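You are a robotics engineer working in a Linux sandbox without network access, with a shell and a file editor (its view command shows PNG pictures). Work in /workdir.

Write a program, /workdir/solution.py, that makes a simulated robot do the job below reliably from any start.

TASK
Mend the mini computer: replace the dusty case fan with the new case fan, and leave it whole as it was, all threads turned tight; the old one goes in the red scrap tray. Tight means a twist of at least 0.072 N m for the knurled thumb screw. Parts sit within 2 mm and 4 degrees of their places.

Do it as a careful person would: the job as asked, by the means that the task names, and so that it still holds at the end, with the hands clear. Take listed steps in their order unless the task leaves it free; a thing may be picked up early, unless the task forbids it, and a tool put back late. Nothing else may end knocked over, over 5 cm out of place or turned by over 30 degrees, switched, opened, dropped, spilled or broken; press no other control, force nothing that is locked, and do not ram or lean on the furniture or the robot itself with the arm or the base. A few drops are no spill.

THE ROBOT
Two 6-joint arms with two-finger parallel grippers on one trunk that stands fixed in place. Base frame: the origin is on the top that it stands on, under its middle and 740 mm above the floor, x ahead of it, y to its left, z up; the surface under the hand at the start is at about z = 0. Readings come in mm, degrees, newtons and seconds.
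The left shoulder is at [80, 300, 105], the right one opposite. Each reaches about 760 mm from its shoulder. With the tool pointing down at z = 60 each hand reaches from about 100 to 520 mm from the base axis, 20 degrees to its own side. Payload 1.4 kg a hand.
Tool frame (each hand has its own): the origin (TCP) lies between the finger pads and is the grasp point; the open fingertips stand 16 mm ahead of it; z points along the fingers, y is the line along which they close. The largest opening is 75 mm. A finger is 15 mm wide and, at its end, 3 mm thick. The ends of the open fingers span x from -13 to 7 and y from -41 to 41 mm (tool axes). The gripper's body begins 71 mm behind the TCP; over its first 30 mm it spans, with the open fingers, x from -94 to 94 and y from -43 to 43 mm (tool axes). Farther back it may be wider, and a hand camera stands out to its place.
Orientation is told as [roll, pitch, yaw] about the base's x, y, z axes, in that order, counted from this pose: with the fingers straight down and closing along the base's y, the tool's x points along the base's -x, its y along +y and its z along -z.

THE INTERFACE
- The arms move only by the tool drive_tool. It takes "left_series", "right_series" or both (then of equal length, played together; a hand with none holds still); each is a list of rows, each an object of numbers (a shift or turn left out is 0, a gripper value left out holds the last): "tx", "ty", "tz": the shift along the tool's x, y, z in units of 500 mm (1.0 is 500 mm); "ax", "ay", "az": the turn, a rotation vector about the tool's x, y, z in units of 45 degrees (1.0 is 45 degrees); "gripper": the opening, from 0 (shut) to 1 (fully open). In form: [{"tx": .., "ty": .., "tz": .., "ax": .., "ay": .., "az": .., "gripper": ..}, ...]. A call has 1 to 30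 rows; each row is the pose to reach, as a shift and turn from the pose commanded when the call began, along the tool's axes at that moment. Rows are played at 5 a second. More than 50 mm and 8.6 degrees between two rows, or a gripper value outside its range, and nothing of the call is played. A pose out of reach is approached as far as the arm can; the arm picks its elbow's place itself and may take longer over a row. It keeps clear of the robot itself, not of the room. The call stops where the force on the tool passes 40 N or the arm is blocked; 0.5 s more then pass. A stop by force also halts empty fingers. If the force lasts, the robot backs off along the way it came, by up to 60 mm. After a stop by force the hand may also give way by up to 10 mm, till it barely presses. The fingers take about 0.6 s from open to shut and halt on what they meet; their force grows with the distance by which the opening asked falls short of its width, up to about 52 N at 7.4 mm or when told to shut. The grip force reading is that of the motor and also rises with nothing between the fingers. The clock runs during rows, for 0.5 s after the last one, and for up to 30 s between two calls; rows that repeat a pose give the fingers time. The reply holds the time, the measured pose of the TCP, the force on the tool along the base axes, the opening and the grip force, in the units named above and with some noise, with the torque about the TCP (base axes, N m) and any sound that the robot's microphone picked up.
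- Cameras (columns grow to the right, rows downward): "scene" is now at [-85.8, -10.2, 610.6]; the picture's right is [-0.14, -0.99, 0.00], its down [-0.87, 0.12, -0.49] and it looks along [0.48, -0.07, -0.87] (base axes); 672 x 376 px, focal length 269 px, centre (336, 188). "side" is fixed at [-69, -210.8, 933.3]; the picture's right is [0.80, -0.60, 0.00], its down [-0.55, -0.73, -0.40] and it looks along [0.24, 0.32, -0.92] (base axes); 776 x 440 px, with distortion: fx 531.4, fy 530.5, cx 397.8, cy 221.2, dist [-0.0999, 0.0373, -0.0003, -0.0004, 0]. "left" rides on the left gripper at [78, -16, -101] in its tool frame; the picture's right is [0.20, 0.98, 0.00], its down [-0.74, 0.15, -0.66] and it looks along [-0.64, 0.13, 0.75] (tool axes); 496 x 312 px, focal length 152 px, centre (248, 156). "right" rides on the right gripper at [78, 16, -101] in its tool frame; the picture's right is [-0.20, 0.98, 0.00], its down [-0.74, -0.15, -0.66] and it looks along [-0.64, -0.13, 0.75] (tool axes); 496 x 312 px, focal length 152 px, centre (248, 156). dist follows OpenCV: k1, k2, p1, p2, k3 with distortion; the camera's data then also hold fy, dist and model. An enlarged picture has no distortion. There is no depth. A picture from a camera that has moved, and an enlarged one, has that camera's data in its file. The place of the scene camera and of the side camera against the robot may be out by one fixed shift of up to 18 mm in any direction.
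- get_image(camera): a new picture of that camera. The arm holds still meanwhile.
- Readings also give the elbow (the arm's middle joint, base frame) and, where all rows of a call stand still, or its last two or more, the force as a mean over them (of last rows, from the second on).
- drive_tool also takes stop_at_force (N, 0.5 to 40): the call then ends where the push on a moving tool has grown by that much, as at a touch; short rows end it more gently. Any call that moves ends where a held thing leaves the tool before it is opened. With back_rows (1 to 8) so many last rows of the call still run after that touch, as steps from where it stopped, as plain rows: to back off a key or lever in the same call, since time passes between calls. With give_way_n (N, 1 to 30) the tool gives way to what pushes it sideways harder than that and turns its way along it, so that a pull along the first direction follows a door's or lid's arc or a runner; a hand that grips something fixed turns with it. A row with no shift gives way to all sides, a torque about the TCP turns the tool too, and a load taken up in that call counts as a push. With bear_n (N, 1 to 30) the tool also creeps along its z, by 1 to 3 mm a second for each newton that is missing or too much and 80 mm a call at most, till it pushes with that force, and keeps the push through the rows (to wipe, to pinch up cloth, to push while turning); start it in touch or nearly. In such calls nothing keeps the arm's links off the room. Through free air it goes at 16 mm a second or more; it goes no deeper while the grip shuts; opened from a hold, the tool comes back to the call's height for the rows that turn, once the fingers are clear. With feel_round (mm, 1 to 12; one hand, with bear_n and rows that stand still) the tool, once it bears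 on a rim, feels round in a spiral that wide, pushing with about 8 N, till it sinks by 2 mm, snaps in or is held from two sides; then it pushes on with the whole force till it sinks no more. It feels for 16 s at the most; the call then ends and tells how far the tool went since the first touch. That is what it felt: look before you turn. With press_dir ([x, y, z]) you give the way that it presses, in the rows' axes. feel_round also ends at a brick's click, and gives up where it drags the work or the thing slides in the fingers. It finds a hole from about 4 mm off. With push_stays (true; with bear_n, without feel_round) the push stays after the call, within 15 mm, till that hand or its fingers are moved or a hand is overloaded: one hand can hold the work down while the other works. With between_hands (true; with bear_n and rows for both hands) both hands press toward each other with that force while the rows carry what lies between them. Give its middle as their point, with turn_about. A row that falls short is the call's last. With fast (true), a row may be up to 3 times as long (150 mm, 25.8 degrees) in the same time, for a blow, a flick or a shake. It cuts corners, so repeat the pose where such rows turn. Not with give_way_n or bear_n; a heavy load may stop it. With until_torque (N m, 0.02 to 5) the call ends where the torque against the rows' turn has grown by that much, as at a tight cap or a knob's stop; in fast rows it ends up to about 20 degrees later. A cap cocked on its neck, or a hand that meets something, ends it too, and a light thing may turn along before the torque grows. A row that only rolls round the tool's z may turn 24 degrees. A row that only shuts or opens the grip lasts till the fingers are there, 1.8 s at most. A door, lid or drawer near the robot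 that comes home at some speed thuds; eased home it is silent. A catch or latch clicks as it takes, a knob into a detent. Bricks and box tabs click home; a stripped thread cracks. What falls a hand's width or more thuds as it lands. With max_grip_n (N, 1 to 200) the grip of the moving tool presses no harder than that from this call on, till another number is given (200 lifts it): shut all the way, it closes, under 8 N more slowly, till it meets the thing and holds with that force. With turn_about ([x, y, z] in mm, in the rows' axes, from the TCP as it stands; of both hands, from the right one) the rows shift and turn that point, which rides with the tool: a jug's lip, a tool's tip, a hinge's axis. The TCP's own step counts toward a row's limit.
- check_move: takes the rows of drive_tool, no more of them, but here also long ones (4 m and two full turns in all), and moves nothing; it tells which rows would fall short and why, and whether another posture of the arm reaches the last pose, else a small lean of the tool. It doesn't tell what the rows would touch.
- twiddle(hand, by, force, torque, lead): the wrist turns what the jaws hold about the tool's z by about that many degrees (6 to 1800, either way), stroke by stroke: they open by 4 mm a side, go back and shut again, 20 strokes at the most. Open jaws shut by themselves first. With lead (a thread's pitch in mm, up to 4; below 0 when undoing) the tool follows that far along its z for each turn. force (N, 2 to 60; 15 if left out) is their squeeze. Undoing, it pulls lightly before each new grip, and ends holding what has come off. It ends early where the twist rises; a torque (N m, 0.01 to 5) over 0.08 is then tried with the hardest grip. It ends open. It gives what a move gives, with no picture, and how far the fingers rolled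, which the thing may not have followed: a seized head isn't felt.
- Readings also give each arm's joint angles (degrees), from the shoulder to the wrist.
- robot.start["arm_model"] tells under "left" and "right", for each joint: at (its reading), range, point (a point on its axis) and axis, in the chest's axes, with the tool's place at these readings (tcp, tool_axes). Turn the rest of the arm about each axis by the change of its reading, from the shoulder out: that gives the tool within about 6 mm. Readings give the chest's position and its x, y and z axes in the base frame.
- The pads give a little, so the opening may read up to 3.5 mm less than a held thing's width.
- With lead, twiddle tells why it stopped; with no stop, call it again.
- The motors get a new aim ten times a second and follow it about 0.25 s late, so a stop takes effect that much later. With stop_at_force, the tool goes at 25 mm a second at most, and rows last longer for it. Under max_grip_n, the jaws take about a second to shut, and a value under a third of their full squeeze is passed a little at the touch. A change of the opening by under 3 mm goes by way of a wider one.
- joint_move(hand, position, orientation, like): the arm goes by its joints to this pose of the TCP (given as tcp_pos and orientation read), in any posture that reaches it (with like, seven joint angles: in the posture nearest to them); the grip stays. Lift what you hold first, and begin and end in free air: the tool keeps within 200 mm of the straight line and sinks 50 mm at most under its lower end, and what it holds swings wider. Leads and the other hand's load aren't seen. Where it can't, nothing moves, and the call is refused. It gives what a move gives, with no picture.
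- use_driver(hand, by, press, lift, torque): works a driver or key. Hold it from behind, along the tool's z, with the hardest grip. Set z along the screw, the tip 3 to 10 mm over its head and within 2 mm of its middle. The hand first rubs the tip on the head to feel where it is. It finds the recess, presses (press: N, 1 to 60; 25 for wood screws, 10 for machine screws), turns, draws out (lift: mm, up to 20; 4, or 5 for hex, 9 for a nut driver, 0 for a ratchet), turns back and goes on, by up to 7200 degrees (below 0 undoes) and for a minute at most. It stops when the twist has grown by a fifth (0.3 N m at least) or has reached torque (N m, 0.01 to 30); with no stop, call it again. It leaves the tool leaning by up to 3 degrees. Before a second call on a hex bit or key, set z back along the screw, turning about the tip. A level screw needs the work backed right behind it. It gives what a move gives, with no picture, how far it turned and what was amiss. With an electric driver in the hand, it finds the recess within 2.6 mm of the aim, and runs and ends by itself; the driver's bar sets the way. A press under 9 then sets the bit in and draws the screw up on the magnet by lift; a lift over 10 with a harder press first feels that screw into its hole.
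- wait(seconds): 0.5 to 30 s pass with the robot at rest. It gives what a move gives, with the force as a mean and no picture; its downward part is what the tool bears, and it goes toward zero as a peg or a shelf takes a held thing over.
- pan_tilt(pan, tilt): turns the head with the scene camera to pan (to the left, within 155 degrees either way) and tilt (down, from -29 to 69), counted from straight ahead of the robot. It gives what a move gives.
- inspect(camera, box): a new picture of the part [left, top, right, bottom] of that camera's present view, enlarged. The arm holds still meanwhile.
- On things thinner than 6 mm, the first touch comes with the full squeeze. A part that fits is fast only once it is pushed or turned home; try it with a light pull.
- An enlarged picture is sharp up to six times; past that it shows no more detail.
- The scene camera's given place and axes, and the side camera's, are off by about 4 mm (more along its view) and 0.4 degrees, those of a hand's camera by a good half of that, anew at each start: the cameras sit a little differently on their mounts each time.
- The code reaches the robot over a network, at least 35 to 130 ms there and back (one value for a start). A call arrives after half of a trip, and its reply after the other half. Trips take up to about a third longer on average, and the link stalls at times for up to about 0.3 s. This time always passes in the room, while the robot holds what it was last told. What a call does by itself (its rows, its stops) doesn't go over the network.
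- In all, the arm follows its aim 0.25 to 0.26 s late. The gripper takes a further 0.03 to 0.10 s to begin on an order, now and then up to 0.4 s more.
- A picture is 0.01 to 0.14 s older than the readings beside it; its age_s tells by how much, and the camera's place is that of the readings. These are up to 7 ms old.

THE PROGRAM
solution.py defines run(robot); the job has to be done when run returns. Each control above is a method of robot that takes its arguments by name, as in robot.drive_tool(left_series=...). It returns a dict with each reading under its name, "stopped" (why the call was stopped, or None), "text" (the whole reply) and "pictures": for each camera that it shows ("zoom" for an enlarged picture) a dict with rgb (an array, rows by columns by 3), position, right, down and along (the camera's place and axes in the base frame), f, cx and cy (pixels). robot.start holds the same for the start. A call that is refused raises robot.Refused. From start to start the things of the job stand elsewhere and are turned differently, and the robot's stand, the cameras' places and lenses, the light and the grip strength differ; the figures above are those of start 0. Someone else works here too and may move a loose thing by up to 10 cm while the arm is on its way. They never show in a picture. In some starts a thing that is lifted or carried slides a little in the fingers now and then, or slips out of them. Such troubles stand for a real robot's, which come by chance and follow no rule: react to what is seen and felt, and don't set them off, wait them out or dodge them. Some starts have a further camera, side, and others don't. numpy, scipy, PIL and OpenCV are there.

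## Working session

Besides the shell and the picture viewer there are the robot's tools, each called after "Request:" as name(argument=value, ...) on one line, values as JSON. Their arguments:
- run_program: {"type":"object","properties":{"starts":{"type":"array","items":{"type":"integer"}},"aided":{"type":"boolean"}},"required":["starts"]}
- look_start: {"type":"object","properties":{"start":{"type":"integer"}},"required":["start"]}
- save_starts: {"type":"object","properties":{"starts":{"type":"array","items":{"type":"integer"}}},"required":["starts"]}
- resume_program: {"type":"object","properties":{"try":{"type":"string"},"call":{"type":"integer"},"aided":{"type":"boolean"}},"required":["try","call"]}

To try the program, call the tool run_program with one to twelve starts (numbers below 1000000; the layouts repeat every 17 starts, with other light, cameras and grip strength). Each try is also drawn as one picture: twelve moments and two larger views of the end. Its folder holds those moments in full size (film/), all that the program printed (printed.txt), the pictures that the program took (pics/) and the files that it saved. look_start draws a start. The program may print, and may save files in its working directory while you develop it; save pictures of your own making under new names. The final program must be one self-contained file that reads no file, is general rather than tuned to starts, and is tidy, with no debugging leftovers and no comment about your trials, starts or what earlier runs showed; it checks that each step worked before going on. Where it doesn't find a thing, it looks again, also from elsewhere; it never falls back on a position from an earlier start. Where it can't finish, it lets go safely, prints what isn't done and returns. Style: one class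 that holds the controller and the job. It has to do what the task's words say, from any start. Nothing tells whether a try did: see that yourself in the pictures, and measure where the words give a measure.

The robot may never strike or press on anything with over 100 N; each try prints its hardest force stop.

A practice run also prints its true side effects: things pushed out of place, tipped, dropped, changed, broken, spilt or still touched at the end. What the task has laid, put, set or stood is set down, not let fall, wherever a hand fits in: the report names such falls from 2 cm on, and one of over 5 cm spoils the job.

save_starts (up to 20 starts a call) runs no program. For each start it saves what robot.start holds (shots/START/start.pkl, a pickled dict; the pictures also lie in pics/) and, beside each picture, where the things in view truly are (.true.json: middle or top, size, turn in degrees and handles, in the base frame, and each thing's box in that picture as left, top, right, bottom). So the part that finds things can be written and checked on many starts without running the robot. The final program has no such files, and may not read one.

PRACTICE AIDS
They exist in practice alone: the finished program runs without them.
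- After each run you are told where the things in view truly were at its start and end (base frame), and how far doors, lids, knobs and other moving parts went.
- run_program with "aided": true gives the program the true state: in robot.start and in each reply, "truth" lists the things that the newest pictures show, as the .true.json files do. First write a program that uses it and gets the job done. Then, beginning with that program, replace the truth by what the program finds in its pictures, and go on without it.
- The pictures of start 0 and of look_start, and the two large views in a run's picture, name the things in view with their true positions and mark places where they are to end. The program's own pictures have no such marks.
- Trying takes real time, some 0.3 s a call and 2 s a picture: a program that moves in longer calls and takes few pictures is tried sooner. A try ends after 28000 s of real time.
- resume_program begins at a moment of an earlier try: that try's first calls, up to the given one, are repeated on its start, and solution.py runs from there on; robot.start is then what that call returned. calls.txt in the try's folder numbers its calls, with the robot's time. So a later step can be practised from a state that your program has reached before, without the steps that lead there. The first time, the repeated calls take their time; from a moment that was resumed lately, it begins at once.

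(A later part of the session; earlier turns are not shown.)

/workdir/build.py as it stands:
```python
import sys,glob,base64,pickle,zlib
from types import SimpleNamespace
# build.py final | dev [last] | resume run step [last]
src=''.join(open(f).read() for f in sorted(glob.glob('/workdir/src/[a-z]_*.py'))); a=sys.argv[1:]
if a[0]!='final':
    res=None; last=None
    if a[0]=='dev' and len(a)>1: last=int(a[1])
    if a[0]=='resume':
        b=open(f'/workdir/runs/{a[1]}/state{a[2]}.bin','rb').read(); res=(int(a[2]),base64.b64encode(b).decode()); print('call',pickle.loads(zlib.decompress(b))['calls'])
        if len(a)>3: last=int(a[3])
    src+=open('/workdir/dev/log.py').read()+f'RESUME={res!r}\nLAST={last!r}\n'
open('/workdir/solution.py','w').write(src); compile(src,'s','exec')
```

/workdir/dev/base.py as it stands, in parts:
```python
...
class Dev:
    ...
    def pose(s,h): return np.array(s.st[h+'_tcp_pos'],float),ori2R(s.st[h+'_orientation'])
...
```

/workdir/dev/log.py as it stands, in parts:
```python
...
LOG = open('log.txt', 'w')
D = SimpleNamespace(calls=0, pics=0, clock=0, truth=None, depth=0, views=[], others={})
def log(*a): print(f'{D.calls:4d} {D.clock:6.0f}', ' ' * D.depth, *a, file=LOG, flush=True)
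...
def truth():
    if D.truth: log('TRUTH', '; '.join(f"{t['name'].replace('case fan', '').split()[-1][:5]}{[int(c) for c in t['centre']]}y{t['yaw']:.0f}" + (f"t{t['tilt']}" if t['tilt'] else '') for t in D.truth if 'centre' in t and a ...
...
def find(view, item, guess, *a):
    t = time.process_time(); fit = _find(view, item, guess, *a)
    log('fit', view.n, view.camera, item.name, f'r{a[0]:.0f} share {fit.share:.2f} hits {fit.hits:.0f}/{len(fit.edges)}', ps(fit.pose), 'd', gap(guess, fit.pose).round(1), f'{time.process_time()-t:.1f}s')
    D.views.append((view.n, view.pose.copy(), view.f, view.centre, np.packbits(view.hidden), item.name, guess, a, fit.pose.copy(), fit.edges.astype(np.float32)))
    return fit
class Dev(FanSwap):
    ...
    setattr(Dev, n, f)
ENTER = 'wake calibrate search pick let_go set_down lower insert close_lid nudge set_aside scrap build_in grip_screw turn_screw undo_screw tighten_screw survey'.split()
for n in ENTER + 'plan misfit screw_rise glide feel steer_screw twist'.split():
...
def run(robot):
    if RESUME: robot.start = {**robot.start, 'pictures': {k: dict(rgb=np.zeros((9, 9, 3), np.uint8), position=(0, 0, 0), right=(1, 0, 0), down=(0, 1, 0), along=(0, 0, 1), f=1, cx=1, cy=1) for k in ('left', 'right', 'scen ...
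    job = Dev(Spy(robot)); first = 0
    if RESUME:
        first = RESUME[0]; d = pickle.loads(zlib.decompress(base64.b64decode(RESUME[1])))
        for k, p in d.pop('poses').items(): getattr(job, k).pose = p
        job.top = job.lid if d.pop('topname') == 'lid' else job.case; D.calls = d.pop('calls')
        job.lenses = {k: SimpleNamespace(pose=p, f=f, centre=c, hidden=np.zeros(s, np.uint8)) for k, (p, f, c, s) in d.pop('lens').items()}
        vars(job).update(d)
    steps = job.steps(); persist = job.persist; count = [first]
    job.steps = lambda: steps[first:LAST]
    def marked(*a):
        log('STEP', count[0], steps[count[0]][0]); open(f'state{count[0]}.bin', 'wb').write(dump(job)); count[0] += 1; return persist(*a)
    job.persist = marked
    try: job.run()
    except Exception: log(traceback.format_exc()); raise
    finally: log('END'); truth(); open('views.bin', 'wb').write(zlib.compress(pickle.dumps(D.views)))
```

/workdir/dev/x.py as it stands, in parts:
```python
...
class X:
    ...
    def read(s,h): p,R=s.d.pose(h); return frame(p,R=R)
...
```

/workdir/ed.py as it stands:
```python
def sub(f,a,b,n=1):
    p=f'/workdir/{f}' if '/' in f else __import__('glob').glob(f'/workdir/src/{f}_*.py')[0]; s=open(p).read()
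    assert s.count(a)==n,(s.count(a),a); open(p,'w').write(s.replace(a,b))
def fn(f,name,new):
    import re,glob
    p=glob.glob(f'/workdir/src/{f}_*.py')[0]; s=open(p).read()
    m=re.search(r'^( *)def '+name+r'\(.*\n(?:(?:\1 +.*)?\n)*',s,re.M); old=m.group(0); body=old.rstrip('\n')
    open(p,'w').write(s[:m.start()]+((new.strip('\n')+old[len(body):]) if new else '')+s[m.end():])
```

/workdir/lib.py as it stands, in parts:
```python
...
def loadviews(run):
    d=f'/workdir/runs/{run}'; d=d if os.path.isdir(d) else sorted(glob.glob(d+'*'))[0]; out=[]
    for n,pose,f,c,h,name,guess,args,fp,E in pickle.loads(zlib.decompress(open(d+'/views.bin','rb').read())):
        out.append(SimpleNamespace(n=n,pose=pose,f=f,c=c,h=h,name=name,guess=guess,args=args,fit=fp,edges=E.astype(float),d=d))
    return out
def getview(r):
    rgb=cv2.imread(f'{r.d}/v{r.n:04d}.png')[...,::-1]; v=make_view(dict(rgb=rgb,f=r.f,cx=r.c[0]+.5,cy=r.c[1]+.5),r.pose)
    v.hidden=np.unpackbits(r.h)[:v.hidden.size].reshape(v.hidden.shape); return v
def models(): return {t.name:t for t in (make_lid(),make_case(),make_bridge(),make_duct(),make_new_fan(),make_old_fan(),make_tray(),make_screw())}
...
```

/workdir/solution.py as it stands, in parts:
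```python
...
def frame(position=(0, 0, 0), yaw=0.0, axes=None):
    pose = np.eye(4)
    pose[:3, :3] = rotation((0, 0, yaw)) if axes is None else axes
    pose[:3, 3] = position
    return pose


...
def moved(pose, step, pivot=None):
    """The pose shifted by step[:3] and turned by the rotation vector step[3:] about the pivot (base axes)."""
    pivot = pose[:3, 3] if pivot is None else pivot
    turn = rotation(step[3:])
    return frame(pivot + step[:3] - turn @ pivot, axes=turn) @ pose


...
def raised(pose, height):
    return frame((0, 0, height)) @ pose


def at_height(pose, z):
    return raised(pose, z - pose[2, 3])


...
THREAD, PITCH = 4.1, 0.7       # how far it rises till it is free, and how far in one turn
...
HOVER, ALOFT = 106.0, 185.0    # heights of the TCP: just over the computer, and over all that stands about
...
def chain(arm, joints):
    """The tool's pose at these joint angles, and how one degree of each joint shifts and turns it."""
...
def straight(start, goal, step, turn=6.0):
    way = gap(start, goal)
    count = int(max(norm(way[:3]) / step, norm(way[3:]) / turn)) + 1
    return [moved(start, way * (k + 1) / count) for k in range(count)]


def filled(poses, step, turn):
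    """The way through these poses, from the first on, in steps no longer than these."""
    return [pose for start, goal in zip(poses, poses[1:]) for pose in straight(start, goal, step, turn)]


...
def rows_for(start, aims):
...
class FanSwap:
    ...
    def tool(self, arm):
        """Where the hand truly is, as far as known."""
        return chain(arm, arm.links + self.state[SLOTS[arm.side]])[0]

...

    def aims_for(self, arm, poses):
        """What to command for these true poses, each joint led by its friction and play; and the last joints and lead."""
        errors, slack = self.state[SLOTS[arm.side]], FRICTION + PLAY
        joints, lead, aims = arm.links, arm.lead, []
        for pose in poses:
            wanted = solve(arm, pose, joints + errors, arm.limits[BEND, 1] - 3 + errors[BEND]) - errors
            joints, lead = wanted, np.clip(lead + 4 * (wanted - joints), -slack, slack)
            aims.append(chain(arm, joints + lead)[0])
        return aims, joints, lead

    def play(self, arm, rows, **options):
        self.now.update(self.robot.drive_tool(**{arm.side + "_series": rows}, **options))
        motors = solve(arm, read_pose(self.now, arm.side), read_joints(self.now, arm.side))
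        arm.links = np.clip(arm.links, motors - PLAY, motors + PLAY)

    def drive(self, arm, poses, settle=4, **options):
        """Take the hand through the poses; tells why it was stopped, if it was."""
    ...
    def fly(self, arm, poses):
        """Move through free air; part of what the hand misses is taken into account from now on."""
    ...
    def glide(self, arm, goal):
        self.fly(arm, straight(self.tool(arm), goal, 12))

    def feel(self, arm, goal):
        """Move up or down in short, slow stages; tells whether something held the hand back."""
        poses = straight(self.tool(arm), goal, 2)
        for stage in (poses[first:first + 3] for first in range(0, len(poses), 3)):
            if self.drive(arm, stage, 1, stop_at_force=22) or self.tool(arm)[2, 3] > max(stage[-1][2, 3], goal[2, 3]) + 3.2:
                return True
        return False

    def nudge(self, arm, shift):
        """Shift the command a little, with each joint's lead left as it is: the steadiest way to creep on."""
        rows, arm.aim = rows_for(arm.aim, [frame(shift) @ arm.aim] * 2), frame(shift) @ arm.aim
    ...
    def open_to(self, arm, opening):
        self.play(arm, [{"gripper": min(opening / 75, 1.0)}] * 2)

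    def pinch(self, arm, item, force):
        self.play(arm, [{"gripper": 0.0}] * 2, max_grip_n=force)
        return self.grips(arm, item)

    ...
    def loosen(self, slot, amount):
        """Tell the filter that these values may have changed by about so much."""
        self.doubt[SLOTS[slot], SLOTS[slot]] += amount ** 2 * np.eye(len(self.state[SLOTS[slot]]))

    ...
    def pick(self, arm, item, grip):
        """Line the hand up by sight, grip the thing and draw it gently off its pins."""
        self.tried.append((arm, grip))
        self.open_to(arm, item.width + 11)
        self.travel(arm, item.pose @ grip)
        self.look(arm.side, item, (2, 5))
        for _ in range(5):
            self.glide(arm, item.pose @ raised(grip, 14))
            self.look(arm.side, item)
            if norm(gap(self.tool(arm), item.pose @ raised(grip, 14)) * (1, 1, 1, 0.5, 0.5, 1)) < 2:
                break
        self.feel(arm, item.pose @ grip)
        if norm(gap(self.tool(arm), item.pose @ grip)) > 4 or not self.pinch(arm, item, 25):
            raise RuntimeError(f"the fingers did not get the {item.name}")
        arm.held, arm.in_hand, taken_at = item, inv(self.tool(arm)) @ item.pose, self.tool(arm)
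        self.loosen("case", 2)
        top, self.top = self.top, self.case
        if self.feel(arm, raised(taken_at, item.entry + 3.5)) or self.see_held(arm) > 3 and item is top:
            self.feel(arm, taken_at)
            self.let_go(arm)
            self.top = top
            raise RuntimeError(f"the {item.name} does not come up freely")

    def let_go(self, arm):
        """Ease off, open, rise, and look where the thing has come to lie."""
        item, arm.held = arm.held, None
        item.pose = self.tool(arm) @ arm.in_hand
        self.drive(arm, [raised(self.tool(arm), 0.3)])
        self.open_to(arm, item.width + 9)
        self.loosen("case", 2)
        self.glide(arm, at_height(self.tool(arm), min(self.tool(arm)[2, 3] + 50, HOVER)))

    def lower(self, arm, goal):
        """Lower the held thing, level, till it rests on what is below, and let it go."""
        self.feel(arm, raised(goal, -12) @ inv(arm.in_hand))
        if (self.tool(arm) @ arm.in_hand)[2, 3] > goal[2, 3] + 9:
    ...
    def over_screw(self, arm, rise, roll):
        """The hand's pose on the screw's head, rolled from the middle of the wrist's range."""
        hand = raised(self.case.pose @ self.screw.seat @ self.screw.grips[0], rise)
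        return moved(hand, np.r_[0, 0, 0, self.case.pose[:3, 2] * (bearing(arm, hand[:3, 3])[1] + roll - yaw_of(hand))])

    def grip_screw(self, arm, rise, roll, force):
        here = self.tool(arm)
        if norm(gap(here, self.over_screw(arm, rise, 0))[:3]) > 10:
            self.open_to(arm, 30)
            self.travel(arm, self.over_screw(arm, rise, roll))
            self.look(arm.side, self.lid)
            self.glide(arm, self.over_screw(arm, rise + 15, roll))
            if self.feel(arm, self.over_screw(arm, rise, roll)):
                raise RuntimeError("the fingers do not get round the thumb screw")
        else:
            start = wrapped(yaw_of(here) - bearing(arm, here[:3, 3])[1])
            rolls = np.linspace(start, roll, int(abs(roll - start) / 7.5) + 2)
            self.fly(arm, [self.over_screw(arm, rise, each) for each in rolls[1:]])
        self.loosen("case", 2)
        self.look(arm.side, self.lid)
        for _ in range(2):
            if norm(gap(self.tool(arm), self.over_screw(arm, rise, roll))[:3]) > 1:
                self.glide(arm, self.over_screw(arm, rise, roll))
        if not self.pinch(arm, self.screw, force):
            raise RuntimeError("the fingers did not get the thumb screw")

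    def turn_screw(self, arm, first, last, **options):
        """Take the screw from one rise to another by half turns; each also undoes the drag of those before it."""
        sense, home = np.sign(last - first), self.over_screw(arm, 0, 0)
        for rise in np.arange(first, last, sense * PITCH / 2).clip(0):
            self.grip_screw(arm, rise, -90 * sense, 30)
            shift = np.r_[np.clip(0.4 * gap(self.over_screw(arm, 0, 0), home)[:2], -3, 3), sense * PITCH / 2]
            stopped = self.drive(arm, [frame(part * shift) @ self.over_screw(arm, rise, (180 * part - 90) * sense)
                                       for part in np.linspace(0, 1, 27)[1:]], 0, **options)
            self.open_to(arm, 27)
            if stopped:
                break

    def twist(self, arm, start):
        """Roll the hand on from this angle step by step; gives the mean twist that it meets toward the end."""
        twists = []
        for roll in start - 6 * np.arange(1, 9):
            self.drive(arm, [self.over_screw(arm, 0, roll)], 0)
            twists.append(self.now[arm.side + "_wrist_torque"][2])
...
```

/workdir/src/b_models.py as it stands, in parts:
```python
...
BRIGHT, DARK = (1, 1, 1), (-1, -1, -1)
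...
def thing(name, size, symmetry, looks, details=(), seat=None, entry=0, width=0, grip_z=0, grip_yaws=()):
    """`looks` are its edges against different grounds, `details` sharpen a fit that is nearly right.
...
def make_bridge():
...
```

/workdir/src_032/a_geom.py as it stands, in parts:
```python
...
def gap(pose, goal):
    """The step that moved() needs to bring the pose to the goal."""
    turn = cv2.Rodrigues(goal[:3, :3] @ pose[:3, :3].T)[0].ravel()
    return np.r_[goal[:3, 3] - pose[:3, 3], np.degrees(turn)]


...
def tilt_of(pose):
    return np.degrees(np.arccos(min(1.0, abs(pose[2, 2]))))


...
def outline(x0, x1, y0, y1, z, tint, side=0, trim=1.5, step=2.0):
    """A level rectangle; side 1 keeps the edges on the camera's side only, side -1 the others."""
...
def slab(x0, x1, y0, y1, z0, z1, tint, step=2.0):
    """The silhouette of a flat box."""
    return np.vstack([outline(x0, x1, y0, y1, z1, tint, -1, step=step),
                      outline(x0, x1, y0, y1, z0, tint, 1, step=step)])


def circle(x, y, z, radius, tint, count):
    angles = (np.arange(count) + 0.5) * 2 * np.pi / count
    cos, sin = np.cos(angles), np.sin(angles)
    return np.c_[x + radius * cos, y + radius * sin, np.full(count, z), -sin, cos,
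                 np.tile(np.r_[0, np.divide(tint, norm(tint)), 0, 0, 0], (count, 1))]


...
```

```bash
cd /workdir && cp -r src src_034 && python - <<'E'
from ed import *
fn('b','make_bridge','''def make_bridge():
    foot = outline(-11.5, 11.5, -40.7, 40.7, 3.6, (1, 1, -2), 1, step=3)
    plate = slab(-19.1, 19.1, -64.1, 64.1, 0.4, 3.4, (-1, -1, 2), step=3)
    past_fins = plate[(plate[:, 2] < 1) | (abs(plate[:, 1]) > 42)]    # seen from low down, the fins hide the far edge
    looks = [[foot, outline(-11.7, 11.7, -40, 40, 13, tint, -1, step=3), edges]
             for tint, edges in (((1, 1, -2), plate), (DARK, past_fins))]
    holes = [circle(0, y, 3.4, 2.3, (0.3, 0, -1), 10) for y in (-56, 56)]
    return thing("drive bridge", (38, 128, 13.5), 180, looks, holes,
                 seat=(-12, 0, 42.5), entry=8, width=24, grip_z=22.5, grip_yaws=(90, 270))
''')
E
python - <<'E'
from lib import *
M=models()
R=loadviews('034_start12/')
for r in R:
    if r.name=='drive bridge' and r.n<420 and r.args[0]<30 and norm(r.fit[:2,3]-(262,28))<25:
        f=find(getview(r),M[r.name],r.guess,*r.args); print(r.n,r.args[0],round(f.share,2),len(f.edges),f.pose[:3,3],round(tilt_of(f.pose),1),gap(r.fit,f.pose).round(1))
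for run in ('034_start31/','034_start24/'):
  for r in loadviews(run):
    if r.name=='drive bridge' and r.args[0]<30:
        f=find(getview(r),M[r.name],r.guess,*r.args)
        if len(f.edges)!=354: print(r.n,r.args[0],round(f.share,2),len(f.edges),f.pose[:3,3],round(tilt_of(f.pose),1),gap(r.fit,f.pose).round(1))
E
```

```text
223 9.0 0.82 354 [252.7   30.5   42.22] 0.8 [0. 0. 0. 0. 0. 0.]
243 12.0 0.91 354 [252.75  31.2   44.66] 0.7 [0. 0. 0. 0. 0. 0.]
245 6.0 0.91 354 [251.69  30.19  43.82] 0.8 [0. 0. 0. 0. 0. 0.]
247 6.0 0.9 354 [251.34  30.16  43.76] 0.9 [0. 0. 0. 0. 0. 0.]
249 6.0 0.89 354 [251.53  30.25  44.11] 0.8 [0. 0. 0. 0. 0. 0.]
256 6.0 0.82 354 [252.52  30.15  55.17] 0.8 [0. 0. 0. 0. 0. 0.]
270 20 0.79 300 [261.57  27.74  47.9 ] 20.3 [-0.1 -0.   0.2 -0.1  0.  -0.1]
274 20 0.82 300 [261.43  27.71  48.13] 20.4 [-3.  -0.   1.2 -0.   7.7  0. ]
316 20 0.63 354 [260.7   37.89  53.48] 23.3 [0. 0. 0. 0. 0. 0.]
318 20 0.61 354 [261.64  35.77  50.71] 21.7 [0. 0. 0. 0. 0. 0.]
338 20 0.54 300 [289.95  16.35   3.69] 13.0 [ 17.  -10.4 -32.7  -0.1   1.4  -0.6]
350 20 0.58 300 [265.44  26.52  44.86] 19.0 [-4.3 -1.2  2.7 -4.3  7.7 -2.7]
370 20 0.62 354 [260.7   11.32  57.74] 21.4 [0. 0. 0. 0. 0. 0.]
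372 20 0.62 354 [260.48  11.36  57.53] 21.4 [0. 0. 0. 0. 0. 0.]
390 20 0.7 300 [265.02  28.6   45.  ] 20.3 [  5.   10.2 -11.7   3.3   5.9   1.8]
394 20 0.71 300 [263.82  27.61  45.93] 20.6 [  7.8  14.  -15.9   4.1   4.7   2.3]
```

```bash
cd /workdir && python - <<'E'
from ed import *
fn('e','feel','''    def feel(self, arm, goal):
        """Move up or down in short, slow stages; tells whether something held the hand back."""
        poses = straight(self.tool(arm), goal, 2)
        for first in range(0, len(poses), 3):
            stage, lag = poses[first:first + 3], 3.2 if first else 5
            stopped = self.drive(arm, stage, 1, stop_at_force=22)
            if stopped or abs(self.push(arm)) > 9 or self.tool(arm)[2, 3] > max(stage[-1][2, 3], goal[2, 3]) + lag:
                return True
        return False
''')
sub('e','''    def aims_for(self, arm, poses):''','''    def push(self, arm):
        return self.now[arm.side + "_force"][2]

    def aims_for(self, arm, poses):''')
fn('e','let_go','''    def let_go(self, arm):
        """Ease off, open and rise."""
        item, arm.held = arm.held, None
        for _ in range(4):
            self.drive(arm, [raised(self.tool(arm), 0.3 + np.clip(self.push(arm) - 8, 0, 12) / 6)])
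            if self.push(arm) < 7:
                break
        item.pose = self.tool(arm) @ arm.in_hand
        self.open_to(arm, item.width + 9)
        self.loosen("case", 2)
        self.glide(arm, at_height(self.tool(arm), min(self.tool(arm)[2, 3] + 50, HOVER)))
''')
sub('e','''        for _ in range(2):
            if norm(gap(self.tool(arm), self.over_screw(arm, rise, roll))[:3]) > 1:
                self.glide(arm, self.over_screw(arm, rise, roll))
''','''        for tolerance in (1, 1, 1.2, 1.4, 1.6):
            if norm(gap(self.tool(arm), self.over_screw(arm, rise, roll))[:3] * (1, 1, 0.5)) > tolerance:
                self.fly(arm, [self.over_screw(arm, rise, roll)], heed=(0.4, 0.4, 0, 0.4, 0.4, 0.4))
''')
fn('e','fly','''    def fly(self, arm, poses, heed=0.4):
        """Move through free air; part of what the hand misses is taken into account from now on."""
        stopped = self.drive(arm, poses)
        miss = gap(chain(arm, arm.due)[0], chain(arm, arm.links)[0])
        if not stopped:
            arm.aim = moved(arm.aim, miss if norm(miss) > 6 else miss * heed)
        if stopped or norm(miss) > 20:
            raise RuntimeError(f"the {arm.side} arm did not arrive: {stopped or 'it fell short'}")
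''')
fn('e','turn_screw','''    def turn_screw(self, arm, first, last, **options):
        """Take the screw from one rise to another by half turns; each also undoes the drag of those before it.

        The hand keeps low, for a screw at the top of its thread is easily lifted out of its hole.
        """
        sense, home = np.sign(last - first), self.over_screw(arm, 0, 0)
        for rise in np.arange(first, last, sense * PITCH / 2).clip(0, THREAD):
            self.grip_screw(arm, rise, -90 * sense, 30)
            sunk = frame((0, 0, min(gap(self.over_screw(arm, rise, 0), self.tool(arm))[2], 0)))
            shift = np.r_[np.clip(0.4 * gap(self.over_screw(arm, 0, 0), home)[:2], -3, 3), 0 if sense > 0 else -1.2]
            stroke = [frame(part * shift) @ sunk @ self.over_screw(arm, rise, (180 * part - 90) * sense)
                      for part in np.linspace(0, 1, 27)[1:]]
            stopped = self.drive(arm, stroke, 0, **options)
            self.open_to(arm, 27)
            if stopped:
                break
''')
sub('e','''        if norm(gap(self.tool(arm), item.pose @ grip)) > 4 or not self.pinch(arm, item, 25):''','''        if norm(gap(self.tool(arm), item.pose @ grip)) > 4.5 or not self.pinch(arm, item, 25):''')
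E
cat > dev/exp_drop.py <<'E'

# ---- dev: let go of things on the way, to practise the recovery
import random
DROP=dict(p=0.4,count={},rng=None)
_travel=Dev.travel
def _dtravel(s,arm,goal):
    if DROP['rng'] is None: DROP['rng']=random.Random(str(s.robot.start['left_tcp_pos'])+SEED)
    R=DROP['rng']; key=(arm.held and arm.held.name, D.step)
    if arm.held and DROP['count'].get(key,0)<1 and R.random()<PD.get(arm.held.name,0.4):
        DROP['count'][key]=1
        way=s.way(arm,s.tool(arm),goal,arm.held,arm.in_hand); poses=filled([s.tool(arm),way[0]]+way,24,7.5)
        k=R.randrange(1,len(poses)); aims,_,_=s.aims_for(arm,poses[:k+2]); aims=filled([arm.aim]+aims,48,8.4)
        while len(aims)>28:
            s.play(arm,rows_for(arm.aim,aims[:20])); arm.aim=aims[19]; aims=aims[20:]
        rows=rows_for(arm.aim,aims); rows[max(0,len(rows)-3)]['gripper']=(arm.held.width+3)/75
        s.play(arm,rows); arm.aim=aims[-1]
        s.play(arm,[{'gripper':0.0}]*2)
        s.robot.get_image(camera='scene'); log('DROPPED',arm.held.name,k,len(poses)); truth()
        raise RuntimeError('test drop '+arm.held.name)
    DROP['count'][key]=1
    return _travel(s,arm,goal)
Dev.travel=_dtravel
PD={'lid':0.15,'dusty fan':0.55,'new fan':0.55,'air duct':0.45,'drive bridge':0.45}
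E
python - <<'E'
s=open('/workdir/dev/log.py').read()
s=s.replace("log('STEP', count[0]","D.step = count[0]; D.lost = 0; log('STEP', count[0]").replace("others={})","others={}, step=0, lost=0)")
s=s.replace("""            raise
        finally""","""            if n == 'search':
                D.lost += 1
                if D.lost >= 2: raise KeyboardInterrupt
            raise
        finally""").replace("""    try: job.run()
""","""    try: job.run()
    except KeyboardInterrupt: print('dev: gave up')
""")
open('/workdir/dev/log.py','w').write(s)
E
python build.py dev 10; cat dev/exp_drop.py >> solution.py; echo "SEED='a'" >> solution.py; timeout 500 python smoke.py 3 | tail -5
```

```text
Traceback (most recent call last):
  File "/workdir/smoke.py", line 28, in <module>
    import signal; signal.alarm(200); G["run"](R())
                                      ~~~~~~~~^^^^^
  File "/workdir/solution.py", line 1392, in run
    try: job.run()
         ~~~~~~~^^
  File "/workdir/solution.py", line 1293, in run
    while steps and self.persist(*steps[0][1:]):
                    ~~~~~~~~~~~~^^^^^^^^^^^^^^^
  File "/workdir/solution.py", line 1390, in marked
    D.step = count[0]; D.lost = 0; log('STEP', count[0], steps[count[0]][0]); open(f'state{count[0]}.bin', 'wb').write(dump(job)); count[0] += 1; return persist(*a)
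                                                                                                                                                         ~~~~~~~^^^^
  File "/workdir/solution.py", line 1260, in persist
    step(*items)
    ~~~~^^^^^^^^
  File "/workdir/solution.py", line 1356, in f
    try: r = g(s, *a, **k)
             ~^^^^^^^^^^^^
  File "/workdir/solution.py", line 1098, in set_aside
    self.move(item, self.free_places(item))
    ~~~~~~~~~^^^^^^^^^^^^^^^^^^^^^^^^^^^^^^
  File "/workdir/solution.py", line 1093, in move
    self.travel(arm, goal @ inv(arm.in_hand))
    ~~~~~~~~~~~^^^^^^^^^^^^^^^^^^^^^^^^^^^^^^
  File "/workdir/solution.py", line 1415, in _dtravel
    s.robot.get_image(camera='scene'); log('DROPPED',arm.held.name,k,len(poses)); truth()
    ~~~~~~~~~~~~~~~~~^^^^^^^^^^^^^^^^
  File "/workdir/solution.py", line 1324, in f
    r = getattr(s.r, n)(**k)
        ~~~~~~~^^^^^^^^
AttributeError: 'R' object has no attribute 'get_image'
```

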